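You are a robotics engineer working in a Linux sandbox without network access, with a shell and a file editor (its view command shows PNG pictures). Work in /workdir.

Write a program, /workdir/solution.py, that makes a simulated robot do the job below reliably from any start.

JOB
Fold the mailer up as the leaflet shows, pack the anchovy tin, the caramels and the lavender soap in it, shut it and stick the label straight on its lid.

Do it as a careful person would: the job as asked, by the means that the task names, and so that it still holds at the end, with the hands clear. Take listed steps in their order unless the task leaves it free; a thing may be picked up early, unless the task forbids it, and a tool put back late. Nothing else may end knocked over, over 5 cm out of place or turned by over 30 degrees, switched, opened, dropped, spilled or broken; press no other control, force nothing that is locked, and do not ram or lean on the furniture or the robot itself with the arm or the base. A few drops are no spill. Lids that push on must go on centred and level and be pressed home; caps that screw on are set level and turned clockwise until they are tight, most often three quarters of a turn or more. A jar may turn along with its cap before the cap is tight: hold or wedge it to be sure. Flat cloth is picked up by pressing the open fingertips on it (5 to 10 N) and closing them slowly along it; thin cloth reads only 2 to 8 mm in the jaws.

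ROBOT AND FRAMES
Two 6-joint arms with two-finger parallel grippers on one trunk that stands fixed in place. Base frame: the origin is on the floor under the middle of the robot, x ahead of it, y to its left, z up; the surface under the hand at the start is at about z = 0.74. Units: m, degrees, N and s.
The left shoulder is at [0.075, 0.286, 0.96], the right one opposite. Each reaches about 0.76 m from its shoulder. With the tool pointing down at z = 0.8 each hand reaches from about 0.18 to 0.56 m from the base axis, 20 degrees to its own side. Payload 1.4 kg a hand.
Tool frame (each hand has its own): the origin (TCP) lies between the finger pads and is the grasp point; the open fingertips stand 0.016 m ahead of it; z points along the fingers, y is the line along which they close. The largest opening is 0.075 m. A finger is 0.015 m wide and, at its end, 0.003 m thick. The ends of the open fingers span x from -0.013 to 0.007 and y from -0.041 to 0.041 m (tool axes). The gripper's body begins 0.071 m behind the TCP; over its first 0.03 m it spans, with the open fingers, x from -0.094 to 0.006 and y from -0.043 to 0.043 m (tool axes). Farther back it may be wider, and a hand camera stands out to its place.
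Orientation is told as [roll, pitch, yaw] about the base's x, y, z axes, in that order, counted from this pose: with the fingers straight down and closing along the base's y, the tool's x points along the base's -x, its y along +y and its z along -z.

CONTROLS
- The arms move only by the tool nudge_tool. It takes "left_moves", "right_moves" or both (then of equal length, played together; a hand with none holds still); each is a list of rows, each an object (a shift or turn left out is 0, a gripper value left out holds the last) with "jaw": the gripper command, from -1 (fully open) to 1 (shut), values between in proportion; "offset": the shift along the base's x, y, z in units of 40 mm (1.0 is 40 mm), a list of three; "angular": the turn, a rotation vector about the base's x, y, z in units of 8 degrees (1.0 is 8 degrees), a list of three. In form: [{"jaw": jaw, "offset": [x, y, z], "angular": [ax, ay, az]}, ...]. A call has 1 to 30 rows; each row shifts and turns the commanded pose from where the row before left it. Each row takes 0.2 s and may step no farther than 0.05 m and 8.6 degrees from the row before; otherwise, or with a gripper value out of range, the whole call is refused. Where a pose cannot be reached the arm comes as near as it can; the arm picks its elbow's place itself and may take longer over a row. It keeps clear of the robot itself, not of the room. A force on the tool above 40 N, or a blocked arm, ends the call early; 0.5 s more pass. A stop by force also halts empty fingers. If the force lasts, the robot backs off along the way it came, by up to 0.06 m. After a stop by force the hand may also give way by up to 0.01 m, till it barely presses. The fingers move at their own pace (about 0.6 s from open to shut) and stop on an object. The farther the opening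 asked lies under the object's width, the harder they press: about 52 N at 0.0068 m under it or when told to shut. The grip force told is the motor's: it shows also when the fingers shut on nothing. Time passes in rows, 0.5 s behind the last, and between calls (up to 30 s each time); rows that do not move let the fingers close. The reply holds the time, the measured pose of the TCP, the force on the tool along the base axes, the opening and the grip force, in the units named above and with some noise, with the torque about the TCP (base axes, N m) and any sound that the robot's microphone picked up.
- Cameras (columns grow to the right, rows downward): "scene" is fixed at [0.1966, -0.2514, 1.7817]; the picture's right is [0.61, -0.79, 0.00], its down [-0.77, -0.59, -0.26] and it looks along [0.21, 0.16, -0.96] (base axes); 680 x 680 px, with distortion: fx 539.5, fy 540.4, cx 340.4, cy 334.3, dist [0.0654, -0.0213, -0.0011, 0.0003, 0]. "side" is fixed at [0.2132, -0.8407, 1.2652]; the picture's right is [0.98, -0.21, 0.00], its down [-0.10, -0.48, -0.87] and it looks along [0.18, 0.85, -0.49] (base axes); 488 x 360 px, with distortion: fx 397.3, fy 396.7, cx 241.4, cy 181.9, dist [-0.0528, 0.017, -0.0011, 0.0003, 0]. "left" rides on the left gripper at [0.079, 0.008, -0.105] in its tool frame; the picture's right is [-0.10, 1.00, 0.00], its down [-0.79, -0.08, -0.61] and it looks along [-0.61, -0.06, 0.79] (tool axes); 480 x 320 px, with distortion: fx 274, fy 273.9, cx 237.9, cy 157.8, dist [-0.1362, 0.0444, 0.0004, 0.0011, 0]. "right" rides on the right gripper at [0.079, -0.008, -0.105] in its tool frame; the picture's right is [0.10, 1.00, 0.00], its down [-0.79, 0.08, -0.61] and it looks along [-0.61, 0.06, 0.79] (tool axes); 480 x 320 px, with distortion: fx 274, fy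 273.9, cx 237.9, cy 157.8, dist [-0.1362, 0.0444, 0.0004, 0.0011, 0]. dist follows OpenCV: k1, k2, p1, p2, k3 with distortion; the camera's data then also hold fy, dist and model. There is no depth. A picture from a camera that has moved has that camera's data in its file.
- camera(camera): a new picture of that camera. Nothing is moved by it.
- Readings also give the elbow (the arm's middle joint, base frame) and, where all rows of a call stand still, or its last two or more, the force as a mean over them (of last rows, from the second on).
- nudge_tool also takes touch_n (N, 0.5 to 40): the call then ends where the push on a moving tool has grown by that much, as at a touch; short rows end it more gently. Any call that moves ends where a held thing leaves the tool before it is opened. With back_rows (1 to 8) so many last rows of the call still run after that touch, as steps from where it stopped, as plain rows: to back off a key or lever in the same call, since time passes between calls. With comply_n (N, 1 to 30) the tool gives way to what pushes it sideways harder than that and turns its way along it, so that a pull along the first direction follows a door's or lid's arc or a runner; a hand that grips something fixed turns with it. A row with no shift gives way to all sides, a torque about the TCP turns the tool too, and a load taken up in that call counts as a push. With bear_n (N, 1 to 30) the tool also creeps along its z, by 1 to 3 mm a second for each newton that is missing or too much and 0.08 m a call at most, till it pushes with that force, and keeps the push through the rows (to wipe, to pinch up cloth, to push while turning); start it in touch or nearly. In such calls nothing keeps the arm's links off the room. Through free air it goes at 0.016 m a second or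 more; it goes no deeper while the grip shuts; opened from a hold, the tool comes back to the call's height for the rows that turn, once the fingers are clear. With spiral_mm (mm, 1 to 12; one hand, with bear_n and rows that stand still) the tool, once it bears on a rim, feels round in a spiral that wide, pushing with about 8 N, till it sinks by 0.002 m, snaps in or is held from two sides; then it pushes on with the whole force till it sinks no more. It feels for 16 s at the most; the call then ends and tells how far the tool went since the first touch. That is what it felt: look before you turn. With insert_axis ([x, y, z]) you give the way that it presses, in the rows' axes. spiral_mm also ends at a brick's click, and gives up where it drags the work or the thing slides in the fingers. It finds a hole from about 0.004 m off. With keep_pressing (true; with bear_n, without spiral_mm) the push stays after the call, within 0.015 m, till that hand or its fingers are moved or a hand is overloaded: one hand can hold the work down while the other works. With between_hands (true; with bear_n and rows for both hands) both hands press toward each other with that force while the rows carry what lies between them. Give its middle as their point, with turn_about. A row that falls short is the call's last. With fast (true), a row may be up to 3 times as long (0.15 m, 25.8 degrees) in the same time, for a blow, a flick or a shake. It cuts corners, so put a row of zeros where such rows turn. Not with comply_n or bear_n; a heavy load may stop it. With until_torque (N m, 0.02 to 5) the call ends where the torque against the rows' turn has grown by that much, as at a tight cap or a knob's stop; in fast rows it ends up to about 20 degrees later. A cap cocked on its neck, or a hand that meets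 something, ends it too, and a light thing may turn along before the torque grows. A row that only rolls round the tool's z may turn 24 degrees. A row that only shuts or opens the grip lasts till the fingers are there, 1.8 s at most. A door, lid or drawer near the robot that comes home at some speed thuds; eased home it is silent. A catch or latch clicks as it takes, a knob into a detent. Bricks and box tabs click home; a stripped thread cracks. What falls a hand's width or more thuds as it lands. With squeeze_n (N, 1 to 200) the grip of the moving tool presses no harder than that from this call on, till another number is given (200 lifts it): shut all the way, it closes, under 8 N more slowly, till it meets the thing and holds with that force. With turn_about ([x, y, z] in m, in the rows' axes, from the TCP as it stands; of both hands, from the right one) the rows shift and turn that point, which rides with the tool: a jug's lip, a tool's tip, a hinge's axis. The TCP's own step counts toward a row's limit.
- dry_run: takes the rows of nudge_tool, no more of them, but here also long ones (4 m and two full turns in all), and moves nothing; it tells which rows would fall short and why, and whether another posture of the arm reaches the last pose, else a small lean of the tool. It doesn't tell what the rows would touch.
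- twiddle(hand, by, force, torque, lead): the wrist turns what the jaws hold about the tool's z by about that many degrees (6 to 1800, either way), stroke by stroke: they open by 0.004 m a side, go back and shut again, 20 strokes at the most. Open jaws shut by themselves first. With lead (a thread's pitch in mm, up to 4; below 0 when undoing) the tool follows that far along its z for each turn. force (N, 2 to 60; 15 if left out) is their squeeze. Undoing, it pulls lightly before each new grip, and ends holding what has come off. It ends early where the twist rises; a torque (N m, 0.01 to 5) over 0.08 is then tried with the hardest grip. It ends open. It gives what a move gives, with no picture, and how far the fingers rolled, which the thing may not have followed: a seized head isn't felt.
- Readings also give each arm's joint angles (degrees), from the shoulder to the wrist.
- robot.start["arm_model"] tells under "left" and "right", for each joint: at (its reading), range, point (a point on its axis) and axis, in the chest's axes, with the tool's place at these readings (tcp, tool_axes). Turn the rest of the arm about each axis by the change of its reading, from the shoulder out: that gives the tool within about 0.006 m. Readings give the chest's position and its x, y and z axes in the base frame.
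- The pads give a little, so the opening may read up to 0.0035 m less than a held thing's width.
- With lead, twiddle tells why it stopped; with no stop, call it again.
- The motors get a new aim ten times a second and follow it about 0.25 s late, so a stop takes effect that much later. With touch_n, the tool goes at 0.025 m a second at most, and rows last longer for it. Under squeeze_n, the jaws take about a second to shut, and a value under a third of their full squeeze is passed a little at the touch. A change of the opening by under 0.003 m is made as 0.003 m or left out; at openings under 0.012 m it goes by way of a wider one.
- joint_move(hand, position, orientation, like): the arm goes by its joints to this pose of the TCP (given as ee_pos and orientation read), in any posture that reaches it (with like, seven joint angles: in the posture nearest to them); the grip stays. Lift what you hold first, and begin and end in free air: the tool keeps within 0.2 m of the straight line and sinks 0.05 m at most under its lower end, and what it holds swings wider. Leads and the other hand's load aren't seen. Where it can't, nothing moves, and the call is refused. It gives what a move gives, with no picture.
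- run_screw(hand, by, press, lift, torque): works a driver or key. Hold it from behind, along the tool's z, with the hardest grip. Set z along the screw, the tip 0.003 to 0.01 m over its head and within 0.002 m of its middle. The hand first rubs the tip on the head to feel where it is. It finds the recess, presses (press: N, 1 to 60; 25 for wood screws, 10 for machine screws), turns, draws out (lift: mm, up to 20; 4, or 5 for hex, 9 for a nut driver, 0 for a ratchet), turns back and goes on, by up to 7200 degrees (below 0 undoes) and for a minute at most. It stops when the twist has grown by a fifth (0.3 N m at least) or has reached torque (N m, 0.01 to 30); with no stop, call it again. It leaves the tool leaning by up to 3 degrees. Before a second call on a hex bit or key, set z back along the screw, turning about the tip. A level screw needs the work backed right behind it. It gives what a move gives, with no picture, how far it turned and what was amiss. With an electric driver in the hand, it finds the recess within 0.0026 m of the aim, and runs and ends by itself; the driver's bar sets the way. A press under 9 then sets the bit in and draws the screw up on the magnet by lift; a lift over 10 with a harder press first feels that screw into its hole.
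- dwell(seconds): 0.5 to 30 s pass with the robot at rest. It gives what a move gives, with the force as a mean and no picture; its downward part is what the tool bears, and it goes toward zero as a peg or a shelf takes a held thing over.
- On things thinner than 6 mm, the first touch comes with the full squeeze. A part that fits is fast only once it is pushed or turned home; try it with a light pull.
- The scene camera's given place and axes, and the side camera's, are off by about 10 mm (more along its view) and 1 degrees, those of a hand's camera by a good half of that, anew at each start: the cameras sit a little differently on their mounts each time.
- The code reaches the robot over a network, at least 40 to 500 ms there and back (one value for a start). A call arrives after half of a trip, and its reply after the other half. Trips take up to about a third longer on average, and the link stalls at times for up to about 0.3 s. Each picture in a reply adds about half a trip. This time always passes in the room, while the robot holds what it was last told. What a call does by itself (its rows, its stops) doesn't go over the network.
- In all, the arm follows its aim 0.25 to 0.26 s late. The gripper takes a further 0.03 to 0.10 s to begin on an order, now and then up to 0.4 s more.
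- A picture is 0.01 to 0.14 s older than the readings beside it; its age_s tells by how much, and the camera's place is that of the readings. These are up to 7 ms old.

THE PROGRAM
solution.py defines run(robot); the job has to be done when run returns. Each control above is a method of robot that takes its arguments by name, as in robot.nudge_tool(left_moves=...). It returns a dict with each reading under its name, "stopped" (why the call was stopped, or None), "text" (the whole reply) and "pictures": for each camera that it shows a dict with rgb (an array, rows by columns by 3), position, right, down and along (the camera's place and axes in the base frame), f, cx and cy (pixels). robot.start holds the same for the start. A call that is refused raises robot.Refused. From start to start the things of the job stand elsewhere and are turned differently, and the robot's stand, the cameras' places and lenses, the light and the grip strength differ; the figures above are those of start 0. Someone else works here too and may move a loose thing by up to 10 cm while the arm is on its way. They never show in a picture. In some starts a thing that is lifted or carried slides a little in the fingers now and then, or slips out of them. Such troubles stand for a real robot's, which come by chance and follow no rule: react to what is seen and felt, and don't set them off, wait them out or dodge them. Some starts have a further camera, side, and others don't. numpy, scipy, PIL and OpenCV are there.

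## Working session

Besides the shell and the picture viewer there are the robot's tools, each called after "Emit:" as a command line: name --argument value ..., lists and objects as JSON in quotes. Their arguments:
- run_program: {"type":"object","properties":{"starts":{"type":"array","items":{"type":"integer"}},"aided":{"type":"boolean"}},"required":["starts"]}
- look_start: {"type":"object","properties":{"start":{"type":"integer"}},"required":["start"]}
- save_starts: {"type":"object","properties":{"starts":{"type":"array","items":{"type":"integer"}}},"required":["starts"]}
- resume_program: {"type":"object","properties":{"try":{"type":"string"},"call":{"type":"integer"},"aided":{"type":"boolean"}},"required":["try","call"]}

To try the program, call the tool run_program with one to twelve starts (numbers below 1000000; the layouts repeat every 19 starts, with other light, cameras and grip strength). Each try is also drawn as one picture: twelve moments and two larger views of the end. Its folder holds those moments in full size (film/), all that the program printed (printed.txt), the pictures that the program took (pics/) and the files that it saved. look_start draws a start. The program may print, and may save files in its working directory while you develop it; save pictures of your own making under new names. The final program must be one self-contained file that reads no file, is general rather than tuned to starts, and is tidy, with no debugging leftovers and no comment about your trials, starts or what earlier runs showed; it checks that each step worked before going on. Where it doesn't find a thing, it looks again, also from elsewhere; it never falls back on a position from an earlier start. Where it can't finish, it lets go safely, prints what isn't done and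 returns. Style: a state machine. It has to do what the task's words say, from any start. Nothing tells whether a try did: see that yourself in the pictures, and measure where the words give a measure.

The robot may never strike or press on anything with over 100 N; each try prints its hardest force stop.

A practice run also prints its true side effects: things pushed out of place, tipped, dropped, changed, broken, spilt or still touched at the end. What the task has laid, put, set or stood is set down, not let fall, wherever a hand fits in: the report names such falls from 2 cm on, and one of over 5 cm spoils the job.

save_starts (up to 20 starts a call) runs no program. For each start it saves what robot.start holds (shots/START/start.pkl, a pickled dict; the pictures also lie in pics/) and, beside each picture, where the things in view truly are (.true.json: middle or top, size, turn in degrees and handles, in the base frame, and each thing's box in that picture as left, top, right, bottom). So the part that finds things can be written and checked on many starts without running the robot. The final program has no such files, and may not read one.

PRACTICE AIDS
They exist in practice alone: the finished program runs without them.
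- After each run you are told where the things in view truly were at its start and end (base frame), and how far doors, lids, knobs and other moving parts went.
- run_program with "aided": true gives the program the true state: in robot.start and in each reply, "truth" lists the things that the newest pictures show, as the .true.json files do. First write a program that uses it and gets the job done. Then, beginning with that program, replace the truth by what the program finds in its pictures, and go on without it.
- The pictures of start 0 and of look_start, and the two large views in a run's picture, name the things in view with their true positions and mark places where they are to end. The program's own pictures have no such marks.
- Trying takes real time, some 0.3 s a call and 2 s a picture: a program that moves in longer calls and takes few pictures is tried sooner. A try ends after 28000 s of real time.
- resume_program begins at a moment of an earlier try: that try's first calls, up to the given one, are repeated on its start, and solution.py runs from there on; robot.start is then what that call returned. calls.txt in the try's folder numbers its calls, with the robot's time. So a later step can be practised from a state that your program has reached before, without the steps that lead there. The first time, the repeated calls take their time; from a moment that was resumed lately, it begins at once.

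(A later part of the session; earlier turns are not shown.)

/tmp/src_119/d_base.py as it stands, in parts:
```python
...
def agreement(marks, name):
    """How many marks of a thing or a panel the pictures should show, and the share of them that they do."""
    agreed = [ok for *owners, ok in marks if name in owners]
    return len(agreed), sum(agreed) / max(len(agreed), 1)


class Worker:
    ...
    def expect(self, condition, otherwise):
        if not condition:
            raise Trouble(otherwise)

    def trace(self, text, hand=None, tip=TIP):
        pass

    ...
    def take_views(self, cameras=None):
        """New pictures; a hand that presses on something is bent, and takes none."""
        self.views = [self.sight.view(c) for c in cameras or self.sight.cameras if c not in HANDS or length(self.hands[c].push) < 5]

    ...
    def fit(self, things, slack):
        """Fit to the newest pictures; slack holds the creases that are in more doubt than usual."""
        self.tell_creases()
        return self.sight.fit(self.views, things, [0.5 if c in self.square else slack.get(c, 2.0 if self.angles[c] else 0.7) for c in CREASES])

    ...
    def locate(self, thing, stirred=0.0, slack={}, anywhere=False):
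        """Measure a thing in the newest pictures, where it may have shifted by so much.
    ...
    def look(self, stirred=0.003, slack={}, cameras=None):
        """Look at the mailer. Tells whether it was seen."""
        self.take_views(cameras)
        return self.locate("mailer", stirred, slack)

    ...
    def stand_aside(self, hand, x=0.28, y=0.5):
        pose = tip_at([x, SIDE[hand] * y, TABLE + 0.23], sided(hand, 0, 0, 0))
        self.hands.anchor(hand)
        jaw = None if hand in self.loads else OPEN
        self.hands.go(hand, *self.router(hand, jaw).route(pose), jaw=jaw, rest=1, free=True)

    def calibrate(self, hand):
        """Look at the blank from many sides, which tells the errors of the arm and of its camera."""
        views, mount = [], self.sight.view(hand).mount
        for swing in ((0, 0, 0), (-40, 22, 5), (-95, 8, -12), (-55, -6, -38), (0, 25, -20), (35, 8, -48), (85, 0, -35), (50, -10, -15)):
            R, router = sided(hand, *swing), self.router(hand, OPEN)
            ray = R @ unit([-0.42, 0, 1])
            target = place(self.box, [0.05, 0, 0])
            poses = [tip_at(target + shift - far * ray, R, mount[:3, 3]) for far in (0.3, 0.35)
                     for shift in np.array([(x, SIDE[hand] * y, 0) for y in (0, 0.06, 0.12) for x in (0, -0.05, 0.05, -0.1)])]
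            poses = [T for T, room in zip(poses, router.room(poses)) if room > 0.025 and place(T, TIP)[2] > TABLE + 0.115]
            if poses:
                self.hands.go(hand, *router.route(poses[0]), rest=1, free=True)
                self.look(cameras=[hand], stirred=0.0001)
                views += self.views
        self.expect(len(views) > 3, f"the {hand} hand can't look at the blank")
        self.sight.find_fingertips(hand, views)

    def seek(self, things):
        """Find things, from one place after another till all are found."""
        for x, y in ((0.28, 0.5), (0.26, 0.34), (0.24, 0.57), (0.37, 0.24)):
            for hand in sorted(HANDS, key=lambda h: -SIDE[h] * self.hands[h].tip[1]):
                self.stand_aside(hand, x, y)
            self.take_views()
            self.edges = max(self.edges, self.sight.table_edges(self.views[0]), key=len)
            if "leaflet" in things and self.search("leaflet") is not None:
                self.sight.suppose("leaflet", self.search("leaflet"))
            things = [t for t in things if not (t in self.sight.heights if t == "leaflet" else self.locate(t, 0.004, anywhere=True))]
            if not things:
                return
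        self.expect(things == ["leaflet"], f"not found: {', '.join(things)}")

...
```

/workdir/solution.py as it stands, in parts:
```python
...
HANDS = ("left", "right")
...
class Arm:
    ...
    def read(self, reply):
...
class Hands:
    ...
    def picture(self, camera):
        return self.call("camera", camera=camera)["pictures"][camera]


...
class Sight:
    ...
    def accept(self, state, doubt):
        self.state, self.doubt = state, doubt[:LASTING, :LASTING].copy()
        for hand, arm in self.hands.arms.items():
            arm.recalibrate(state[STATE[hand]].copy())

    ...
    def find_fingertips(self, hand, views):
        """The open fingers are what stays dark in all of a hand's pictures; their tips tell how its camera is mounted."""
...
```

```bash
cd /workdir/src; cat g_lid.py z_job.py
```

```text
# ---------------------------------------------------------------- the lid and the label

LID_TOP = 0.0657
TUCKED = 118.0  # the angle at which the flap passes well inside the front wall
# Stops on the way to shutting the lid: the angles of the lid and the flap; how far (mm) from their crease the one
# fingertip lies on the flap, and the other down the lid and off it; and the push (N) down the lid and into it.
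TUCKING = [[0, 44, 38, -26, 16, 0, 0], [2, 63, 36, -14, 16, 1.2, 0], [6, 80, 35, -2, 14, 2.8, -0.3], [9, 96, 34, 12, 7, 3.7, -0.5],
           [12, 102, 34, 22, 0, 4, -0.3], [30, 108, 34, 24, 0, 3.6, 2.0], [45, TUCKED, 34, 27, 0, 2.8, 2.0], [68, TUCKED, 33, 27, 0, 2.2, 2.0]]
PRESSING = [[73, 75, 27, 26, 0, 0.5, 3], [81, 25, 22, 25, 0, 0, 3.5], [91, -8, 22, 24, 0, 0, 7]]
LABEL_PLACE = frame([0.0, -0.02, LID_TOP])  # as the leaflet shows it from above


def across(tilt, lean=30.0):
    """Axes of the right tool with its jaws across the lid's edge."""
    return aim(0, tilt, 0) @ DOWN @ aim(90, 0, lean)


class Closer(Packer):
    """The moves that shut the mailer and label it."""

    peeled = labelled = askew = False

    def fold_wing(self, hand, fold):
        s, wing, helper = SIDE[hand], hand + " wing", OTHER[hand]
        swings = [(48, -6, -32), (46, -2, -31), (40, 39, -30)]

        def station(a):
            lid = self.angles["lid"] + np.interp(a, [0, 18, 45, 90, 155], [0, 11, 8, 2, -5])
            T = folded({**self.angles, wing: a, "lid": lid})[wing]
            R = sided(hand, *[np.interp(a, [0, 75, 155], k) for k in zip(*swings)])
            return tip_at(place(T, [0.176, s * 0.129, -0.005]), R), T[:3, 2], np.zeros(3)

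        self.hold_side(helper, 14, -0.015)
        self.approach(hand, shifted(station(self.angles[wing] - 18)[0], [0, 0.04 * s, 0.01]), 0.12, SHUT)
        self.go(hand, station(self.angles[wing] - 18)[0], step=0.012, rest=1, free=True)
        self.hands.settle(hand)
        force = self.swing(hand, wing, fold, station, 2.0, most=4.5, step=10, gain=100)
        self.set_crease(hand, wing, station, min(force, 1.5))
        self.leave(hand, -0.012 * station(self.angles[wing])[1], 0.06)
        self.let_go(helper)

    def crease_tuck(self, fold):
        """Pinch the tuck flap and turn it forward about its crease, while the lid is bent back."""
        def pinched(lid, tuck, depth=0.25):
            T = folded({**self.angles, "lid": lid, "tuck": tuck})["tuck"]
            return tip_at(place(T, [depth, 0.0, CARD / 2]), across(self.angles["back"] - 90 + lid + tuck, 34))

        def bend(*stops):
            for last, stop in zip(stops, stops[1:]):
                marks = np.linspace(last, stop, 7)[1:]
                self.angles.update(lid=stop[0], tuck=stop[1])
                self.follow({"right": [pinched(*m[:2]) for m in marks]}, pushes={"right": [m[2] * AHEAD for m in marks]})
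                self.trace(f"bent {stop}", "right")

        self.hold_side("left", 14, -0.015)
        self.approach("right", shifted(pinched(self.angles["lid"], self.angles["tuck"], 0.257), -0.1 * LEFT), 0.15, jaws_at(0.04))
        lid, tuck = self.angles["lid"], self.angles["tuck"]
        self.go("right", pinched(lid, tuck), step=0.012, rest=1, free=True)
        self.hands.settle("right")
        self.hands.grip("right", SHUT, squeeze_n=30)
        self.trace(f"pinched {self.hands['right'].opening}", "right")
        bend((lid, tuck, 0), *[stop for stop in ((-3, 28, 2.2), (-10, 66, 3.0)) if stop[1] > tuck + 10], (-22, fold, 3.4))
        self.hands.wait(8)
        self.folds["tuck"] = fold
        bend((-22, fold, 3.4), (-8, 78, 1.2), (2, 58, -0.5))
        self.hands.grip("right", jaws_at(0.03), squeeze_n=200)
        self.go("right", pinched(0, 58, 0.305), step=0.015)
        self.let_go("left")

    def flap_is_in(self):
        """Whether the end of the tuck flap lies inside the front wall; pictures show it wherever it is outside."""
        x, _, z = place(folded(self.angles)["tuck"], [0.2928, 0, CARD / 2])
        return x > -0.061 and z < 0.057

    def back_up(self):
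        """Set the left fingers behind the mailer, so that it can't slide away."""
        pose = tip_at([0.0645, 0.025, 0.05], rz(-11) @ sided("left", 90, 0, -43))
        self.approach("left", shifted(pose, 0.015 * AHEAD), 0.1, SHUT)
        self.go("left", pose, step=0.004, rest=1, free=True)

    def forked(self, stop):
        """The local pose, the jaws and the push of the right hand at a stop on the way to shutting the lid."""
        panels = folded({**self.angles, "lid": stop[0], "tuck": stop[1]})
        lead = place(panels["tuck"], [0.2368 + stop[2] / 1000, 0.015, 0])
        trail = place(panels["lid"], [0.2368 - stop[3] / 1000, 0.015, -stop[4] / 1000])
        R = across(np.degrees(np.arctan2(trail[2] - lead[2], trail[0] - lead[0])))
        return tip_at((lead + trail) / 2, R), jaws_at(length(lead - trail)), panels["lid"][:3, :3] @ [-stop[5], 0, stop[6]]

    def fork_at(self, stop):
        pose, jaw, _ = self.forked(stop)
        self.approach("right", pose, 0.205, jaw)
        self.hands.settle("right")

    def fork_through(self, *stops):
        for last, stop in zip(stops, stops[1:]):
            poses, jaws, pushes = zip(*[self.forked(k) for k in np.linspace(last, stop, 5)[1:]])
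            self.angles.update(lid=stop[0], tuck=np.clip(stop[1], 90, TUCKED))
            self.follow({"right": poses}, {"right": jaws}, {"right": pushes}, squeeze_n=20)
            self.trace(f"forked {np.round(stop, 1)} {self.hands['right'].opening}", "right")

    def tuck_in(self):
        """Bend the flap no farther than it takes to get it in: its spring holds the lid shut. Gives the last stop."""
        stops, slant, ranges = np.array(TUCKING), self.angles["lid"], {("lid",): (36, 84), ("tuck",): (60, 136)}
        if slant > 15:  # a lid that has been down before stays part way, and resists less
            self.back_up()
            bent = np.maximum(stops[:, 0], slant)
            stops[:, 6] -= 0.07 * (np.minimum(stops[:, 0], 33) - np.minimum(bent - slant, 33))
            stops[:, 0] = bent
        self.fork_at(stops[0])
        self.fork_through(*stops[:-1])
        for _ in range(2):
            self.check(ranges)
            last, lack = stops[-2].copy(), TUCKED - self.angles["tuck"]
            self.trace(f"flap {self.angles['lid']:.0f} {self.angles['tuck']:.0f}")
            if lack < 5:
                break
            stops[-2:, 1] += min(lack, 10)
            stops[-2:, 5] += 0.05 * min(lack, 10)
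            self.fork_through(last, stops[-2])
        self.fork_through(*stops[-2:])
        self.check(ranges)
        self.trace(f"flap {self.angles['lid']:.0f} {self.angles['tuck']:.0f} {self.flap_is_in()}")
        self.expect(self.flap_is_in(), "the tuck flap hasn't gone in")
        return stops[-1]

    def shut_lid(self):
        """Lead the open right fingertips, one on the tuck flap and one behind the lid; then press the lid home with both."""
        if self.angles["lid"] > 66:  # only a flap that is in holds the lid so low
            stops = [[60, *PRESSING[1][1:5], 0, 0], *PRESSING[1:]]
            self.fork_at(stops[0])
        else:
            stops = [self.tuck_in(), *PRESSING]
        self.fork_through(*stops)
        for force in (7, 13, 19):
            self.press("right", -force * UP, 4)
            proud = self.hands["right"].tip[2] - place(self.hands["right"].goal, TIP)[2]
            self.trace(f"pressed {force}", "right")
            if proud < 0.004:
                self.hands.wait(15)
                self.square |= set(SHUT_LID)
                self.angles.update(SHUT_LID)
                break
        self.let_go("right", 0.05)

    def at_feeder(self, tilt, lean):
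        """Poses before the free end of the label, on the way to it, on it, and as it comes off."""
        return [self.sight.pose("feeder") @ tip_at([x, 0, z], across(tilt + more, lean))
                for x, z, more in ((-0.075, 0.078, 0), (-0.06, 0.076, 0), (-0.032, 0.073, 0), (-0.034, 0.095, 0), (-0.03, 0.125, 0), (-0.03, 0.165, 5))]

    def label_grip(self):
        """The tilt and the lean with which the right hand has room at the feeder."""
        if not self.peeled:
            router = Router(self.hands, "right", self.solids("feeder", *GOODS), 0.03)
            self.pinch = max(((tilt, lean) for tilt in (50, 45, 56, 40, 35, 30, 25) for lean in (-15, -30, 0, 15)),
                             key=lambda way: min(0.015, router.room(self.at_feeder(*way)).min()))
        return self.pinch

    @property
    def peeling(self):
        """The poses at the feeder that are yet to come."""
        return [] if self.peeled else self.at_feeder(*self.pinch)[:3]

    def peel_label(self, tilt, lean):
        """Pinch the free end of the label and draw it off the feeder."""
        aimed = self.at_feeder(tilt, lean)[0]
        self.travel("right", aimed, 0.11, jaws_at(0.03))
        self.take_views(["right", "scene"])
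        seen, poses = self.locate("feeder", 0.001), self.at_feeder(tilt, lean)
        if not seen or length((poses[0] - aimed)[:3, 3]) > 0.012:
            raise Moved("the label feeder has moved")
        self.hands.go("right", *poses[1:3], step=0.006, rest=1, free=True)
        self.hands.settle("right")
        self.hands.grip("right", SHUT, squeeze_n=20)
        self.trace(f"pinched {self.hands['right'].opening}", "right")
        self.hands.go("right", *poses[3:], step=0.005, rest=1)
        self.take_views()
        left = agreement(self.fit(["feeder"], {})[2], "feeder")[1]
        self.trace(f"peeled {left}", "right")
        self.expect(left < 0.5, "the label has stayed on the feeder")
        self.peeled = True
        self.loads["right"] = place(inverse(tip_at([0, 0, 0], across(90, lean))), [[x, y, 0] for x in (0.03, 0.07) for y in (-0.04, 0.04)])

    def lay_label(self, lean):
        """Set the far edge of the label on the lid, and lower the rest about it."""
        tilt = np.interp(lean, [-30, -15], [45, 55])

        def arc(a):
            return LABEL_PLACE @ tip_at([0.041 - 0.073 * np.cos(np.radians(a)), 0, 0.073 * np.sin(np.radians(a))], across(tilt, lean))

        self.approach("right", shifted(arc(97 - tilt), 0.025 * UP), 0.16)
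        self.go("right", shifted(arc(97 - tilt), 0.008 * UP), step=0.008, rest=1, free=True)
        self.hands.settle("right")
        self.follow({"right": [arc(a) for a in np.linspace(97 - tilt, 22, 8)]}, rest=1)
        self.follow({"right": [arc(a) for a in np.linspace(22, 3, 8)]}, pushes={"right": -1.5 * UP}, rest=1)
        self.loads.pop("right", None)
        self.go("right", shifted(arc(3), [0.004, 0, 0.006]), step=0.002, jaw=jaws_at(0.014), squeeze_n=200, rest=2)
        self.go("right", shifted(arc(3), [-0.012, 0, 0.008]), step=0.002, rest=2)
        self.go("right", shifted(arc(3), [-0.035, 0, 0.012]), step=0.003, rest=2)
        self.go("right", LABEL_PLACE @ tip_at([-0.06, 0, 0.06], across(35, max(lean, -20))), rest=1, free=True)

    def dab_label(self, where=LABEL_PLACE):
        """Press the label on all over with the open fingertips, from its far edge to its near one."""
        def at(x, z):
            return where @ tip_at([x, 0, z], aim(0, 12, 0), SPINE)

        self.approach("right", at(0.036, 0.03), 0.11, jaws_at(0.022))
        for opening in (0.022, 0.066):
            self.go("right", at(0.036, 0.012), jaw=jaws_at(opening), rest=2)
            for x in np.linspace(0.039, -0.041, 8):
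                self.follow({"right": [at(x, z) for z in (0.008, 0.003, 0, 0, 0, 0, 0.002, 0.008)]},
                            pushes={"right": [-force * UP for force in (0, 0, 3, 8, 8, 8, 0, 0)]})
        self.go("right", at(-0.041, 0.055))

    def find_label(self):
        """The local pose of the label, if it lies on the lid."""
        self.look(0.006)
        self.sight.suppose("label", self.box @ shifted(LABEL_PLACE, 0.001 * UP))
        where = inverse(self.box) @ self.sight.pose("label") if self.locate("label", 0.004) else None
        del self.sight.heights["label"]
        return where if where is not None and length(where[:2, 3]) < 0.06 else None

    def stick_label(self, tilt, lean):
        self.stand_aside("left")
        if not self.peeled:
            self.peel_label(tilt, lean)
        where = None if "right" in self.loads else self.find_label()
        if where is None:
            self.lay_label(lean)
            where = self.find_label()
        self.dab_label(LABEL_PLACE if where is None else frame([*where[:2, 3], LID_TOP], rz(wrap(heading(where), 90))))
        self.park("right")
        where = self.find_label()
        self.expect(where is not None, "the label isn't on the lid")
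        self.labelled, self.askew = True, bool(abs(wrap(heading(where), 90)) > 6)


# ---------------------------------------------------------------- the job

# A step: whether it is done, its moves, the choices of arguments for them, and how far creases may be folded afterwards.
Step = namedtuple("Step", "name done moves ways ranges")
ATTEMPTS, MISHAPS = 7, 30
# For each kind of crease: its first and its greatest fold, the angle to which it should spring back, and the least that will do.
FOLDS = {"back": (156, 162, 90, 74), "front": (158, 164, 90, 74), "ear": (142, 158, 86, 66), "wing": (155, 165, 92, 74),
         "tuck": (105, 125, 55, 38)}


class Job(Planner):
    """The state machine. Each state is a method that gives the next state."""

    def __init__(self, hands):
        super().__init__(hands)
        self.step, self.way, self.attempts, self.mishaps, self.surveyed = None, None, Counter(), [], False

    def further(self, crease):
        """How far to fold a crease for it to spring back as it should."""
        first, most, aim, least = FOLDS[crease.split()[-1]]
        last, angle = self.folds.get(crease, 0.0), self.angles[crease]
        return first if last < first or angle < least - 15 else min(last + max(aim - angle, 0.0) / 0.55, most)

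    def stays(self, crease, short):
        """Whether a crease is no more than so many degrees short of its angle, or will do and can't be folded farther."""
        _, most, aim, least = FOLDS[crease.split()[-1]]
        return self.angles[crease] > (least if self.folds.get(crease, 0.0) >= most else aim - short)

    def agenda(self):
        """The steps in their order."""
        a, further, stays, sides = self.angles, self.further, self.stays, ("right", "left")
        begun = bool(self.locked) or max(a[c] for c in CREASES if "ear" in c) > 30
        back = {("back",): (20, 116), ("lid",): (-16, 24), **{(h + " wing",): (-8, 32) for h in HANDS},
                **{(h + " back ear",): (-24, 12) for h in HANDS}}
        steps = [Step("crease the front and back walls", min(a["front"], a["back"]) > 24, "crease_walls", [(h,) for h in sides], CREASING),
                 Step("raise the back wall", a["back"] > 43, "overfold_back", [(h, 105) for h in HANDS], back),
                 Step("stand the back wall up", begun or stays("back", 5), "overfold_back", [(h, further("back")) for h in HANDS], back),
                 Step("stand the front wall up", begun or stays("front", 5), "overfold_front", [(h, further("front")) for h in sides],
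                      {("front",): (20, 116), **{(h + " front ear",): (-24, 12) for h in HANDS}})]
        for hand, end in (("right", "front"), ("left", "front"), ("right", "back"), ("left", "back")):
            ear = f"{hand} {end} ear"
            steps.append(Step(f"fold the {ear} in", a[hand + " outer"] > 35 or stays(ear, 11), "fold_ear",
                              [(hand, end, further(ear))], {(ear,): (-20, 120)}))
        for hand in sides:
            bends = {(hand + " outer",): (0, 96), (hand + " top", hand + " inner"): (0, 30)}
            steps.append(Step(f"raise the {hand} side", a[hand + " outer"] > 35, "raise_side", [(hand,)], bends))
            steps.append(Step(f"roll the {hand} side in", hand in self.locked, "roll_side", [(hand, twist) for twist in (8, 15)],
                              {(hand + " outer",): (0, 96), (hand + " top",): (0, 92), (hand + " inner",): (0, 116),
                               ("front",): (68, 96), ("back",): (68, 96),
                               **{(f"{OTHER[hand]} {end} ear",): (40, 108) for end in ("front", "back")}}))
        steps += [Step(f"pack the {name}", name in self.stowed, "pack", [(name,)], {}) for name in GOODS]
        steps.append(Step("draw the goods off the walls", self.huddled, "huddle", [()], {}))
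        for hand in sides:
            wing = hand + " wing"
            steps.append(Step(f"fold the {wing} in", a["lid"] > 30 or stays(wing, 11), "fold_wing", [(hand, further(wing))],
                              {("lid",): (-20, 28), (wing,): (0, 120)}))
        steps.append(Step("crease the tuck flap", a["lid"] > 30 or stays("tuck", 10), "crease_tuck", [(further("tuck"),)],
                          {("lid",): (-20, 28), ("tuck",): (0, 100)}))
        ajar = {("lid",): (0, 80), ("tuck",): (20, 120)}
        steps.append(Step("shut the lid", "lid" in self.square, "shut_lid", [()], ajar))
        steps.append(Step("stick the label on", self.labelled, "stick_label", [self.label_grip()], ajar))
        return steps

    def withdraw(self, hand):
        """Ease any push, let go of the card, and draw back; a load stays in the jaws."""
        arm = self.hands[hand]
        if hand in self.loads and self.hands.carrying and not self.holding(self.carried):
            self.release(hand, 0.075)
        self.hands.ease(hand)
        if hand not in self.loads and arm.opening > 0.0015:
            self.hands.grip(hand, jaws_at(min(arm.opening + 0.02, 0.075)), squeeze_n=200)
        arm.contact, router = TIP, self.router(hand)
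        if arm.tip[2] < TABLE + 0.14:
            ways = [shifted(arm.goal, 0.07 * unit(way)) for way in (-arm.goal[:3, 2], UP - arm.goal[:3, 2], UP, arm.points[0] - arm.tip)]
            self.hands.go(hand, max(ways, key=lambda T: router.room(line(arm.goal, T, 0.01)).sum()), step=0.012)

    # ------------------------------------------------------------ states

    def surveying(self):
        self.survey()
        self.surveyed = True
        return "choosing"

    def choosing(self):
        self.step = next((step for step in self.agenda() if not step.done), None)
        if self.step is None:
            return "finishing"
        self.attempts[self.step.name] += 1
        return "arranging" if self.attempts[self.step.name] <= ATTEMPTS else "finishing"

    def arranging(self):
        attempts = self.attempts[self.step.name]
        enough = np.inf if self.way is None else LEAST * (attempts - 1.5 if self.loads else max(1, attempts))
        if self.mishaps[-2:] == [("arranging", self.step.name)] * 2:
            enough = -2 * LEAST
        self.way, room = self.arrange([step for step in self.agenda() if not step.done], enough)
        return "working" if room > -LEAST or attempts > 2 else "choosing"

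    def working(self):
        self.trace(f"== {self.step.name} {self.way}")
        print(f"{self.hands.reply['clock']:.0f} s: {self.step.name}")
        getattr(self, self.step.moves)(*self.way)
        return "checking"

    def checking(self):
        for hand in HANDS:
            self.park(hand)
        unsure = "lid" in self.square or self.step.ranges == CREASING
        seen = self.reassess(self.step.ranges) if unsure else self.check(self.step.ranges, 0.005)
        self.expect(seen, "the mailer can't be seen")
        if self.step.moves == "roll_side" and self.attempts[self.step.name] > 1 and self.angles[self.way[0] + " outer"] > 82:
            self.lock(self.way[0])
        return "choosing"

    def recovering(self):
        """Get the hands clear, and find out how things stand."""
        if len(self.mishaps) > MISHAPS:
            return "finishing"
        if not self.surveyed:
            return "surveying"
        for move in (self.withdraw, self.park):
            for hand in sorted(HANDS, key=lambda h: h == self.holder):
                with suppress(Trouble):
                    move(hand)
        if not self.reassess(self.step.ranges):
            self.seek(["mailer"])
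        loose = [name for name in GOODS if name not in self.stowed and not (self.hands.carrying and name == self.carried)]
        if self.step.moves == "pack" and self.mishaps.count(("working", self.step.name)) > 1:
            self.sight.heights.pop(self.way[0], None)
        lost = [thing for thing in ["feeder"] * (not self.peeled) + loose if not self.locate(thing, 0.003)]
        if lost:
            self.seek(lost)
        return "choosing"

    def finishing(self):
        for hand in HANDS:
            with suppress(Trouble, self.hands.robot.Refused):
                if hand in self.loads:
                    self.put_back(hand)
                self.rise(hand, 0.1)
                self.park(hand) if self.surveyed else self.stand_aside(hand)
        left = [step.name for step in self.agenda() if not step.done] if self.surveyed else ["find the things"]
        left += ["get the label straight"] * self.askew
        print("Not done: " + "; ".join(left) if left else "The mailer is folded, packed, shut and labelled.")

    def advance(self, state):
        """Go through one state. Gives the next, or None at the end."""
        try:
            return getattr(self, state)()
        except Exception as trouble:
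            print(f"While {state}{f' ({self.step.name})' if self.step else ''}: {trouble}")
            self.trace("caught")
            self.mishaps.append((state, self.step and self.step.name))
            if self.step and (isinstance(trouble, Moved) or state == "arranging"):
                self.attempts[self.step.name] -= 0.75 if isinstance(trouble, Moved) else 0.5
            return None if state == "finishing" else "recovering"


def run(robot):
    job, state = Job(Hands(robot)), "surveying"
    while state:
        state = job.advance(state)
```

```bash
cd /workdir/src; cat h_plan.py; cat ../dev/recal.py
```

```text
# ---------------------------------------------------------------- making room

COARSE = BALLS[(RADII >= 0.025) | (BALLS[:, 0] == 3) & (BALLS[:, 3] > 0.005)
               | (BALLS[:, 3] == -0.06) & ((BALLS[:, 1] > -0.01) | (BALLS[:, 1] < -0.04)) | (BALLS[:, 3] < -0.08) & (abs(BALLS[:, 2]) > 0.02)]
PIVOT = np.array([0.04, 0.0, 0.0])  # the middle of the blank
HOME = on_table(0, 0, 0)
AMPLE, LEAST = 0.022, 0.006


def thinned(points, step=0.012):
    return np.unique(np.round(points / step), axis=0) * step


def apart(poses, pose):
    """How far poses on the table are from one; a turn counts by how far it takes a point 0.15 m out."""
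    return np.hypot(length(poses[..., :3, 3] - pose[:3, 3]), 0.15 * length(poses[..., :3, 0] - pose[:3, 0]))


class Puppet:
    """An arm in a rehearsal: it is always where it is told to be."""

    goal, contact, opening, force, push = HOME, TIP, 0.0, np.zeros(3), np.zeros(3)
    pose = property(lambda self: self.goal)
    tip = property(lambda self: place(self.goal, TIP))


class Rehearsal(Hands):
    """Stands in for the hands, and notes where they and the card would go."""

    def __init__(self, worker):
        self.worker, self.arms = worker, {h: Puppet() for h in HANDS}
        self.stops, self.pairs, self.card, self.aside = {}, [], np.zeros((0, 3)), []

    def call(self, *_, **__):
        pass

    seat = settle = wait = call

    def grip(self, hand, jaw, **_):
        self[hand].opening = 0.075 * (1 - np.mean(jaw)) / 2

    def follow(self, paths, jaws=None, rest=0, pushes=None, **_):
        for hand, path in paths.items():
            arm, jaw, push = self[hand], (jaws or {}).get(hand), (pushes or {}).get(hand)
            if jaw is not None:
                self.grip(hand, jaw)
            stops = zip(path, np.broadcast_to(0.0 if push is None else push, (len(path), 3)))
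            for arm.goal, push in list(stops)[::-5][::-1]:
                self.stops.setdefault(hand, []).append((arm.goal, place(arm.goal, arm.contact), push, arm.opening))
        if len(self.stops) == 2:
            self.pairs.append([len(self.stops[h]) - 1 for h in HANDS])
        self.card, self.heard = thinned(np.vstack([self.card, place(HOME, self.worker.outline())])), "click"


class Understudy(Closer):
    """Goes through a step without moving or looking, with the mailer at the origin."""

    box, peeling = HOME, []

    def __init__(self, worker):
        self.hands, self.sight = Rehearsal(self), SimpleNamespace(root=worker.sight.root)
        self.angles, self.square, self.locked = dict(worker.angles), set(worker.square), set(worker.locked)
        self.folds, self.loads, self.peeling = {}, {}, worker.peeling

    def check(self, *_):
        pass

    expect = take_views = check

    def approach(self, hand, local, height, jaw=None):
        self.follow({hand: [local]}, {hand: jaw})

    reach = approach

    def crease_walls(self, hand):
        """The pushes of this step shove the blank along a little, for which it needs room."""
        super().crease_walls(hand)
        self.hands.card = thinned(np.vstack([self.hands.card, self.hands.card + 0.012 * AHEAD]))

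    def pack(self, name):
        for height in (0.0, 0.1):
            self.approach(GOODS[name]["hand"], self.bed(name) @ shifted(GRASP, height * UP), height, jaws_at(0.05))

    def huddle(self):
        self.pack([*GOODS][-1])

    def stick_label(self, tilt, lean):
        self.hands.aside = self.peeling
        self.lay_label(lean)
        self.dab_label()


class Planner(Closer):
    """Finds a place at which the arms have room for the next steps, and slides the mailer there."""

    def rehearsals(self, steps):
        """For each step in turn, a rehearsal of each of its ways."""
        worker = self
        for step in steps:
            doubles = [Understudy(worker) for _ in step.ways]
            for worker, way in zip(doubles, step.ways):
                getattr(worker, step.moves)(*way)
            yield [double.hands for double in doubles]

    def card_room(self, points):
        """How far the card keeps from the robot and from the things that are to stay where they are."""
        return np.min([off_robot(self.hands["right"], points)] + [slab.distance(points) for slab in self.solids(*GOODS)], 0).min(-1)

    def margins(self, rehearsal, stations):
        """The least room that a rehearsed step has with the mailer at each station."""
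        if len(stations) > 150:
            return np.concatenate([self.margins(rehearsal, part) for part in np.array_split(stations, len(stations) // 100 + 1)])
        shifts, radii, ordered = stations @ inverse(HOME), COARSE[:, 4], {}
        rooms = [self.card_room(place(shifts, rehearsal.card))]
        rooms += [stations[:, :3, 3] @ normal - offset - 0.03 for normal, offset in self.edges]
        for hand, stops in rehearsal.stops.items():
            arm, (poses, points, pushes, openings) = self.hands[hand], map(np.array, zip(*stops))
            q, points, pushes = arm.posture(shifts[:, None] @ poses), place(shifts, points), pushes @ np.swapaxes(shifts[:, :3, :3], 1, 2)
            _, origins, axes = arm.chain(q)
            led = q - arm.errors[:6] + (np.cross(axes, points[..., None, :] - origins) * pushes[..., None, :]).sum(-1) / STIFFNESS
            balls, ordered[hand] = balls_at(arm, q, openings, COARSE), balls_at(arm, led, openings, COARSE)
            rooms += [np.minimum(arm.slack(q) + 0.004, (arm.room(led) + 4) * 0.003).min(1),
                      (np.minimum(off_robot(arm, ordered[hand]) + 0.004, off_robot(arm, balls) - 0.008) - radii).min((1, 2))]
            rooms += [np.where(pushes[..., 2] < -25, 0.178 - 0.3 * length((points - arm.points[0])[..., :2]), 1).min(1)]
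            rooms += [(slab.distance(balls) - radii).min((1, 2)) for slab in self.solids(*GOODS)]
            rooms += [np.where(pushes[..., 2] < -0.9, points @ normal - offset + 0.01, 1).min(1) for normal, offset in self.edges]
        for pose in rehearsal.aside:
            balls = balls_at(self.hands["right"], self.hands["right"].posture(pose), 0.03, COARSE)
            rooms += [between(place(shifts, rehearsal.card), np.zeros(len(rehearsal.card)), balls, radii) - 0.012]
        if rehearsal.pairs:
            near, (left, right) = COARSE[:, 0] < 2, (ordered[h][:, list(stops)] for h, stops in zip(HANDS, zip(*rehearsal.pairs)))
            rooms += [between(one[:, :, near], radii[near], other, radii).min(1) + 0.002 for one, other in ((left, right), (right, left))]
        return np.min(rooms, 0)

    def best_station(self, steps):
        """Where to do the next steps, and which of them: a lack of room is weighed against sliding the mailer once more."""
        def lacks(stations, count):
            rooms = np.array([np.max([self.margins(way, stations) for way in ways], 0) for ways in rehearsals[:count]])
            return (np.maximum(AMPLE - rooms, 0) / 0.014) ** 2 + 0.5 * apart(stations, on_table(0.38, 0, 0))

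        rehearsals = list(self.rehearsals(steps))
        places = [(x, y, yaw) for x in np.arange(0.3, 0.49, 0.02) for y in np.arange(-0.09, 0.25, 0.03) for yaw in range(-24, 49, 8)]
        stations = np.array([self.box] + [on_table(*p) for p in places])
        ahead, stays = np.zeros(len(stations)), 0
        for lack in lacks(stations, len(steps))[::-1]:
            stays = 1 + stays * (ahead <= ahead.min() + 1)
            ahead = lack + np.minimum(ahead, ahead.min() + 1)
        far = apart(stations, self.box)
        best = (ahead + 2 * far + (far > 1e-4)).argmin()
        near = stations[:1] if best == 0 else np.array([on_table(*np.add(places[best - 1], (x, y, yaw))) for x in np.linspace(-0.01, 0.01, 5)
                                                        for y in np.linspace(-0.02, 0.02, 5) for yaw in (-4, 0, 4)])
        self.trace(f"station for {stays[best]} steps")
        return near[lacks(near, stays[best]).sum(0).argmin()], steps[:stays[best]]

    def way_to(self, station):
        """Poses of the mailer, close together, that lead to a station: by way of a place where it has room to turn."""
        first, last = (np.r_[place(T, PIVOT)[:2], heading(T)] for T in (self.box, station))
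        outline, ways = thinned(self.outline()), []
        for swing in {wrap(last[2] - first[2]), (last[2] - first[2]) % 360, (last[2] - first[2]) % -360}:
            end = np.r_[last[:2], first[2] + swing]
            ways += [[first, end]] + [[first, np.r_[spot, first[2]], np.r_[spot, end[2]], end]
                                      for spot in [first[:2], last[:2], *plane(0.3, 0.5, -0.08, 0.21, 0, 0.04).reshape(-1, 3)[:, :2]]]

        def poses(way):
            stops = [stop for a, b in zip(way, way[1:])
                     for stop in np.linspace(a, b, int(np.ceil(length((b - a) * [1, 1, 0.0035]) / 0.02)) + 1)[1:]]
            return np.array([on_table(*stop) @ frame(-PIVOT) for stop in [first] + stops])

        def worth(path):
            room = np.min([self.card_room(place(path, outline))] + [place(path, PIVOT) @ n - offset - 0.06 for n, offset in self.edges], 0)
            return np.minimum(room - min(room[0] - 0.002, room[-1] - 0.002, AMPLE), 0).sum() - 0.0005 * len(path)

        return max(map(poses, ways), key=worth)

    def room_after(self, hand, shift, poses):
        """The room that a hand has at these poses after a shift that both hands make."""
        router = Router(self.hands, hand, self.solids(*GOODS), 0.0)
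        router.other = place(shift, router.other)
        return router.room(shift @ poses)

    def spots(self, hand, to, narrow):
        """Local poses of spots, the best first, on which fingertips can press to slide the mailer to a pose."""
        s = SIDE[hand]
        if self.stowed:
            return [frame([-0.005, 0.0 if self.loads else s * 0.078, LID_TOP])] * ("lid" in self.square)
        if max(self.angles["front"], self.angles["back"]) > 25:
            return [frame([-0.005, s * (0.035 if self.angles[hand + " outer"] > 15 else 0.07 if narrow else 0.14), CARD])]
        middle, swing = place(self.box, [0.03, 0, CARD]), wrap(heading(to) - heading(self.box))
        nearer = [0.38, 0.0, middle[2]] - (middle + place(to, [0.03, 0, CARD])) / 2
        between = inverse(self.box) @ frame(middle + nearer * min(1, 0.045 / length(nearer)), rz(-swing / 2))
        blank = [Slab(np.eye(4), outline, CARD) for *_, outline in PANELS.values()]

        def firm(spot):
            off_card = np.min([slab.distance(spot + np.c_[rectangle(0.02, 0.02), [0] * 4]) for slab in blank], 0).max()
            return off_card < 0.002 and all(place(T, spot) @ normal > offset + 0.02 for normal, offset in self.edges for T in (self.box, to))

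        *far, near = place(between, np.outer([0.145, 0.125, 0.105, 0.08], s * LEFT))
        return [frame(spot, between[:3, :3]) for spot in (*filter(firm, [] if narrow else far), near)]

    def handhold(self, hand, to, narrow):
        """The local pose in which a hand presses on the mailer to slide it to a pose, the point of the tool that presses, and its room."""
        holds = [(self.on_side(hand, -0.005, twist, lean), FLANK, 0.008) for lean in (43, 32, 22) for twist in (14, 28, 0, 42, -14)
                 if hand in self.locked and "lid" not in self.square]
        holds += [(spot @ tip_at([0, 0, 0], sided(hand, yaw, ahead, leftward)), TIP, 0.003 if holds else 0.015)
                  for spot in self.spots(hand, to, narrow)
                  for leftward in (-25, -38, -15) for ahead in (10, 25, -5) for yaw in (0, 30, -30, -60, 60, -90)]
        poses, points, enough = zip(*holds)
        rooms = [self.router(hand, SHUT).room(self.box @ frame(height * UP) @ poses) for height in (0.012, 0.04)]
        rooms += [self.room_after(hand, to @ inverse(self.box), self.box @ poses)]
        best = np.min([*rooms, enough], 0).argmax()
        self.trace(f"hold {hand[0]} {best} of {len(holds)} {poses[best][:3, 3] * 1e3} room {np.array(rooms)[:, best] * 1e3}")
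        return poses[best], points[best], np.min(rooms, 0)[best]

    def slide(self, path, narrow):
        """Press on the mailer with the empty hands, or with the one that has room, and take it along some poses.

        Fingertips slip on it, so go on till it is seen to be at the last, as far as the arms have room.
        With narrow, the hands press nearer to its middle. Tells whether it has made headway.
        """
        hands, holds, start, end = [h for h in HANDS if h not in self.loads], {}, self.box, path[-1]
        for hand in sorted(hands, key=lambda h: -SIDE[h] * self.hands[h].tip[1]):
            pose, point, room = self.handhold(hand, end, narrow)
            if room < 0 and len(hands) == 2:
                hands.remove(hand)
                continue
            holds[hand], self.hands[hand].contact = pose, point
            self.travel(hand, start @ shifted(pose, 0.015 * UP), 0.05 + pose[2, 3], SHUT)
        self.sight.root = "floor"
        self.look(cameras=["scene", *HANDS])
        if apart(start, self.box) > 0.012:
            raise Moved("the mailer has moved")
        self.follow({h: line(shifted(pose, 0.015 * UP), pose, 0.005) for h, pose in holds.items()}, pushes=dict.fromkeys(hands, -4 * UP), rest=2)
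        missing = np.inf
        for stroke in range(4):
            shifts = np.array([moved(A, gap(B, A) * k) for A, B in zip([self.box, *path], path) for k in (0.33, 0.67, 1)]) @ inverse(self.box)
            rooms = np.array([min(self.room_after(h, shift, self.hands[h].goal[None])[0] for h in hands) for shift in shifts])
            shifts = shifts[np.logical_and.accumulate(rooms > (0.002 if stroke else min(rooms[0] - 0.004, 0.002)))]
            if len(shifts) < 2:
                break
            self.take_along(hands, shifts)
            self.sight.suppose("mailer", moved(self.box, gap(shifts[-1] @ self.box, self.box) * 0.8))
            seen = self.look(0.012, cameras=[c for c in self.sight.cameras if c not in hands])
            if not seen or not 0.0035 < apart(self.box, end) < missing - 0.001:
                break
            path, missing = [moved(self.box, gap(end, self.box) / 2), end], apart(self.box, end)
        self.lift_off(hands)
        self.expect(self.look(0.006), "the mailer can't be seen")
        return apart(self.box, end) < max(0.7 * apart(start, end), 0.012)

    def low_points(self, rehearsal, station):
        """Where the card and the hands come near the table in a rehearsed step."""
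        shift, points = station @ inverse(HOME), [place(station @ inverse(HOME), rehearsal.card)]
        for hand, stops in rehearsal.stops.items():
            poses, _, _, openings = map(np.array, zip(*stops))
            balls = balls_at(self.hands[hand], self.hands[hand].posture(shift @ poses), openings)
            points += [(balls + RADII[:, None] * way).reshape(-1, 3) for way in np.vstack([np.eye(3), -np.eye(3)])]
        points = np.vstack(points)
        return thinned(points[points[:, 2] < TABLE + 0.03], 0.008)

    def clear(self, now, later):
        """Move the goods that lie at some points, to where they won't be in the way later either."""
        for name in GOODS:
            if name in self.sight.heights and not self.inside(name) and self.solid(name).distance(now).min() < 0.012:
                self.trace(f"clearing {name}")
                self.clear_away(name, np.vstack([now, later()]))
                self.park(GOODS[name]["hand"])

    def put_back(self, hand):
        """Set what a hand still holds down where it came from."""
        if self.hands.carrying:
            self.put(self.carried, self.origin, 0.095)
            self.park(hand)
        else:
            self.travel(hand, self.at_feeder(*self.pinch)[3], 0.16)
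            self.release(hand, 0.03)

    def arrange(self, steps, enough):
        """Make room for the first of the steps, unless it has enough. Gives the way to do it that has the most, and its room."""
        def busy():
            return np.vstack([self.low_points(max(ways, key=lambda way: min(AMPLE, self.margins(way, station[None])[0])), station)
                              for ways in self.rehearsals(covered) if ways[0].pairs])

        def rooms():
            return np.minimum([self.margins(way, self.box[None])[0] for way in ways], AMPLE)

        ways, station, covered = next(self.rehearsals(steps)), self.box, steps
        self.trace(f"rooms {rooms() * 1e3}")
        if rooms().max() < enough:
            station, covered = self.best_station(steps)
        if apart(station, self.box) > 0.001:
            if self.hands.carrying:
                self.put_back(GOODS[self.carried]["hand"])
            path = self.way_to(station)
            self.trace(f"to {station[:2, 3] * 1e3} {heading(station):.0f} in {len(path)}")
            self.clear(place(path, thinned(self.outline())).reshape(-1, 3), busy)
            stalls = 0
            for _ in range(len(path) // 2 + 2):
                path = path[apart(path[:-1], self.box).argmin():]
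                stalls += not self.slide(np.array_split(path[1:], (len(path) + 4) // 6)[0], stalls % 2 == 1)
                if stalls > 4 or apart(station, self.box) < (0.012 if rooms().max() > LEAST + 0.004 else 0.004):
                    break
            for hand in HANDS:
                self.park(hand)
            self.trace(f"rooms {rooms() * 1e3}")
        best = rooms().argmax()
        if ways[best].pairs:
            self.clear(self.low_points(ways[best], self.box), busy)
        return steps[0].ways[best], rooms()[best]
"""Replay the survey's calibration from the pictures of a run."""
from devrun import *
from sol import *
import json,time
cv2.setNumThreads(1)
START=pickle.load(open('/workdir/runs/120_start353/looks.pkl','rb'))[1]
def pic(path):
    d=json.load(open(path[:-4]+'.json'));d['rgb']=cv2.imread(path)[...,::-1].copy();return d
def told(p): return frame(p['position'],Rotation.from_matrix(np.transpose([p[k] for k in ('right','down','along')])).as_matrix())
class R: pass
def setup(run):
    r=R();r.start=dict(START);files=sorted(glob.glob(f'/workdir/runs/{run}/pics/*.png'),key=lambda f:int(f.split('/')[-1].split('_')[0]))
    cam=lambda f:f.split('_')[-1][:-4]
    r.start['pictures']={cam(f):pic(f) for f in files if '/000_' in f}
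    hands=Hands(r);mounts={h:inverse(hands[h].chain(hands[h].q)[0])@told(START['pictures'][h]) for h in HANDS}
    files=[f for f in files if '/000_' not in f]
    def put(h,p):
        arm=hands[h];T=told(p)@inverse(mounts[h]);q=arm.posture(T)
        for _ in range(4):
            now,J=arm.jacobian(q);q=q+np.linalg.solve(J.T@J+1e-6*np.eye(6),J.T@gap(T,now))
        arm.play=np.where(abs(q-arm.q)>0.003,np.sign(q-arm.q),arm.play);arm.q=arm.goal_q=q;arm.opening=0.075
    return hands,files,cam,put
def load(run):
    """Gives the worker and the views: first group, left, right, last group."""
    hands,files,cam,put=setup(run);w=Job(hands);groups=[];k=0
    while len([g for g in groups if g[0]=='lone'])<2 or groups[-1][0]=='lone':
        if cam(files[k])=='scene':
            n=len(w.sight.cameras);ps=[(cam(f),pic(f)) for f in files[k:k+n]];k+=n
            for c,p in ps:
                if c in HANDS: put(c,p)
            groups.append(('all',[w.sight.view(c,p) for c,p in ps]))
        else:
            h=cam(files[k]);vs=[]
            while cam(files[k])==h:
                p=pic(files[k]);put(h,p);vs.append(w.sight.view(h,p));k+=1
            groups.append(('lone',vs[1:]))
    return w,groups
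def score(w,views):
    out=[]
    for v in views:
        w.views=[v];m=w.fit(['mailer'],{})[2];out.append(agreement(m,'mailer'))
    return out
def old(w,groups):
    log=[]
    for kind,views in groups:
        if kind=='all':
            w.views=views;log.append([w.locate('mailer',0.004,anywhere=True)])
        else:
            l=[]
            for v in views: w.views=[v];l.append(w.locate('mailer',0.0001))
            w.sight.find_fingertips(v.camera,views);log.append(l)
    return log
def tips(w):
    """Where the mailer's front edge lies for each arm's readings: the read position that truly touches it."""
    out=[]
    for h in HANDS:
        a=w.hands[h];T=tip_at([0.30,0.03*SIDE[h],TABLE],sided(h,-70,5,-15));rel=inverse(w.box)@w.box0@T if hasattr(w,'box0') else T
        T=w.box@inverse(w.truth)@T
        out+=list(place(a.chain(a.solve(T))[0],TIP)*1e3-[300,30*SIDE[h],740])
    return np.array(out)
def report(w,groups):
    s=''
    for kind,views in groups:
        if kind=='lone':
            sc=score(w,views);s+=' | %.2f '%(sum(n*a for n,a in sc)/sum(n for n,a in sc))+' '.join('%2.0f'%(99*a) for n,a in sc)
    return s
if __name__=='__main__':
    for run in sys.argv[1:]:
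        t0=time.time();w,g=load(run);log=old(w,g);w.truth=w.box
        print(run[4:],report(w,g),'| min seq %.2f'%min(min(l) for l in log),'%.0f %.0f'%tuple(w.box[:2,3]*1e3),tips(w),'%.0fs'%(time.time()-t0),flush=True)
```

```bash
cd /workdir/src; nproc; python - <<'E'
p='d_base.py';s=open(p).read()
old=s[s.index("                self.look(cameras=[hand], stirred=0.0001)\n"):s.index("    def seek(self, things):")]
new='''                views.append(self.sight.view(hand))
        self.expect(len(views) > 3, f"the {hand} hand can't look at the blank")
        self.digest(hand, views)

    def digest(self, hand, views):
        """Fit to a hand's pictures one by one. An early fit may seize on wrong edges: then begin with another picture."""
        sight, outcomes = self.sight, []
        sight.find_fingertips(hand, views)
        kept = sight.state, sight.doubt
        for first in range(0, len(views), 2):
            sight.accept(kept[0].copy(), kept[1])
            for view in views[first:] + views[:first]:
                self.views = [view]
                self.locate("mailer", 0.0001)
            marks = []
            for view in views:
                self.views = [view]
                marks += self.fit(["mailer"], {})[2]
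            outcomes.append((agreement(marks, "mailer")[1], sight.state, sight.doubt))
            self.trace(f"digest {hand} {outcomes[-1][0]:.2f}")
            if outcomes[-1][0] > 0.9:
                break
        sight.accept(*max(outcomes, key=lambda outcome: outcome[0])[1:])

'''
s=s.replace(old,new)
s=s.replace("    def seek(self, things):","    def seek(self, things, cameras=None):")
s=s.replace("""                self.stand_aside(hand, x, y)
            self.take_views()
""","""                self.stand_aside(hand, x, y)
            self.take_views(cameras)
""")
s=s.replace("""        self.seek(["mailer"])
        for hand in HANDS:""","""        self.seek(["mailer"], [camera for camera in self.sight.cameras if camera not in HANDS])
        for hand in HANDS:""")
open(p,'w').write(s)
E
cd ../dev; python build.py; python lint.py ../solution.py; cp ../solution.py /tmp/sol_new.py; head -20 devrun.py; ls -la sol.py; ls ../runs | tail -45 | tr '\n' ' '
```

```text
2
2765 lines, longest 158
unused function run
unused local follow rest
unused local approach height
unused local stick_label tilt
undefined set()
"""Development harness: loads src/*.py into one namespace, logs calls, snapshots for resuming."""
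import glob, pickle, sys, types, os, numpy as np
def load_src():
    if 'sol' in sys.modules: return sys.modules['sol']
    m=types.ModuleType('sol');sys.modules['sol']=m
    for f in sorted(glob.glob('/workdir/src/*.py')):
        exec(compile(open(f).read(),f,'exec'),m.__dict__)
    return m
S=load_src()
np.set_printoptions(precision=1,suppress=True,linewidth=200)
class Spy:
    """Wraps the robot: counts calls, keeps truth, logs."""
    def __init__(s,robot,n=0):
        s._r=robot;s.start=robot.start;s.Refused=robot.Refused;s.n=n;s.log=open('log.pkl','wb');s.truth={t['name']:t for t in robot.start.get('truth',[])};s.fresh=set(s.truth);s.hook=None
    def __getattr__(s,name):
        def f(**kw):
            r=getattr(s._r,name)(**kw);s.n+=1
            for t in r.get('truth',[]): s.truth[t['name']]=t
            s.fresh={t['name'] for t in r.get('truth',[])}
            for t in r.get('truth',[]):
109_start315 110_start315 111_start315 112_start315 113_start315 114_start315 115_start315 116_start316 116_start317 116_start318 116_start319 116_start320 116_start321 116_start322 116_start323 116_start324 116_start325 116_start326 116_start327 117_start321 117_start324 117_start327 118_start209 118_start210 118_start23 118_start321 118_start324 118_start327 118_start36 118_start38 119_start342 119_start343 119_start344 119_start345 119_start346 119_start347 119_start348 119_start349 119_start350 119_start351 119_start352 119_start353 120_start345 120_start352 120_start353 ls: cannot access 'sol.py': No such file or directory
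```

```bash
cd /workdir/runs; ls 119_start345 119_start345/film; cat 119_start345/printed.txt; echo; cat 119_start352/printed.txt | head -30
```

```text
119_start345:
calls.txt
film
film.png
pics
printed.txt
solution.py

119_start345/film:
00_0s.png
01_1614s.png
02_1766s.png
03_1996s.png
04_2106s.png
05_2134s.png
06_2201s.png
07_2260s.png
08_2308s.png
09_2350s.png
10_2377s.png
11_2413s.png
377 s: crease the front and back walls
While working (crease the front and back walls): stopped in row 4 (left hand): the force on the tool passed its limit at 40 N (the readings are from after the stop); the commanded pose is now the measured one
558 s: crease the front and back walls
742 s: raise the back wall
798 s: stand the back wall up
865 s: stand the front wall up
936 s: fold the right front ear in
1004 s: fold the left front ear in
1122 s: fold the right back ear in
1186 s: fold the left back ear in
1252 s: raise the right side
1330 s: roll the right side in
1461 s: raise the left side
1538 s: roll the left side in
1614 s: pack the anchovy tin
1665 s: pack the caramels
1705 s: pack the lavender soap
1763 s: draw the goods off the walls
1763 s: fold the right wing in
1838 s: fold the left wing in
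1908 s: crease the tuck flap
1970 s: shut the lid
While working (shut the lid): the tuck flap hasn't gone in
2024 s: shut the lid
While arranging (shut the lid): the mailer has moved
2168 s: shut the lid
While working (shut the lid): the tuck flap hasn't gone in
2235 s: shut the lid
While working (shut the lid): the tuck flap hasn't gone in
2308 s: shut the lid
While working (shut the lid): the right hand has no room at [0.394 0.004 0.915]
While arranging (shut the lid): the mailer has moved
While arranging (shut the lid): the right hand can't reach [ 0.432 -0.064  0.836]
2350 s: shut the lid
While working (shut the lid): the tuck flap hasn't gone in
Not done: shut the lid; stick the label on

205 s: crease the front and back walls
While working (crease the front and back walls): stopped in row 3 (left hand): the force on the tool passed its limit at 40 N (the readings are from after the stop); the commanded pose is now the measured one
While arranging (crease the front and back walls): the mailer can't be seen
While arranging (crease the front and back walls): the mailer can't be seen
While arranging (crease the front and back walls): the mailer can't be seen
While arranging (crease the front and back walls): the mailer can't be seen
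While arranging (crease the front and back walls): the mailer can't be seen
While arranging (crease the front and back walls): the mailer can't be seen
While arranging (crease the front and back walls): the mailer can't be seen
While arranging (crease the front and back walls): the mailer can't be seen
While arranging (crease the front and back walls): the mailer can't be seen
While arranging (crease the front and back walls): the mailer can't be seen
While arranging (crease the front and back walls): the mailer can't be seen
Not done: crease the front and back walls; raise the back wall; stand the back wall up; stand the front wall up; fold the right front ear in; fold the left front ear in; fold the right back ear in; fold the left back ear in; raise the right side; roll the right side in; raise the left side; roll the left side in; pack the anchovy tin; pack the caramels; pack the lavender soap; draw the goods off the walls; fold the right wing in; fold the left wing in; crease the tuck flap; shut the lid; stick the label on
```

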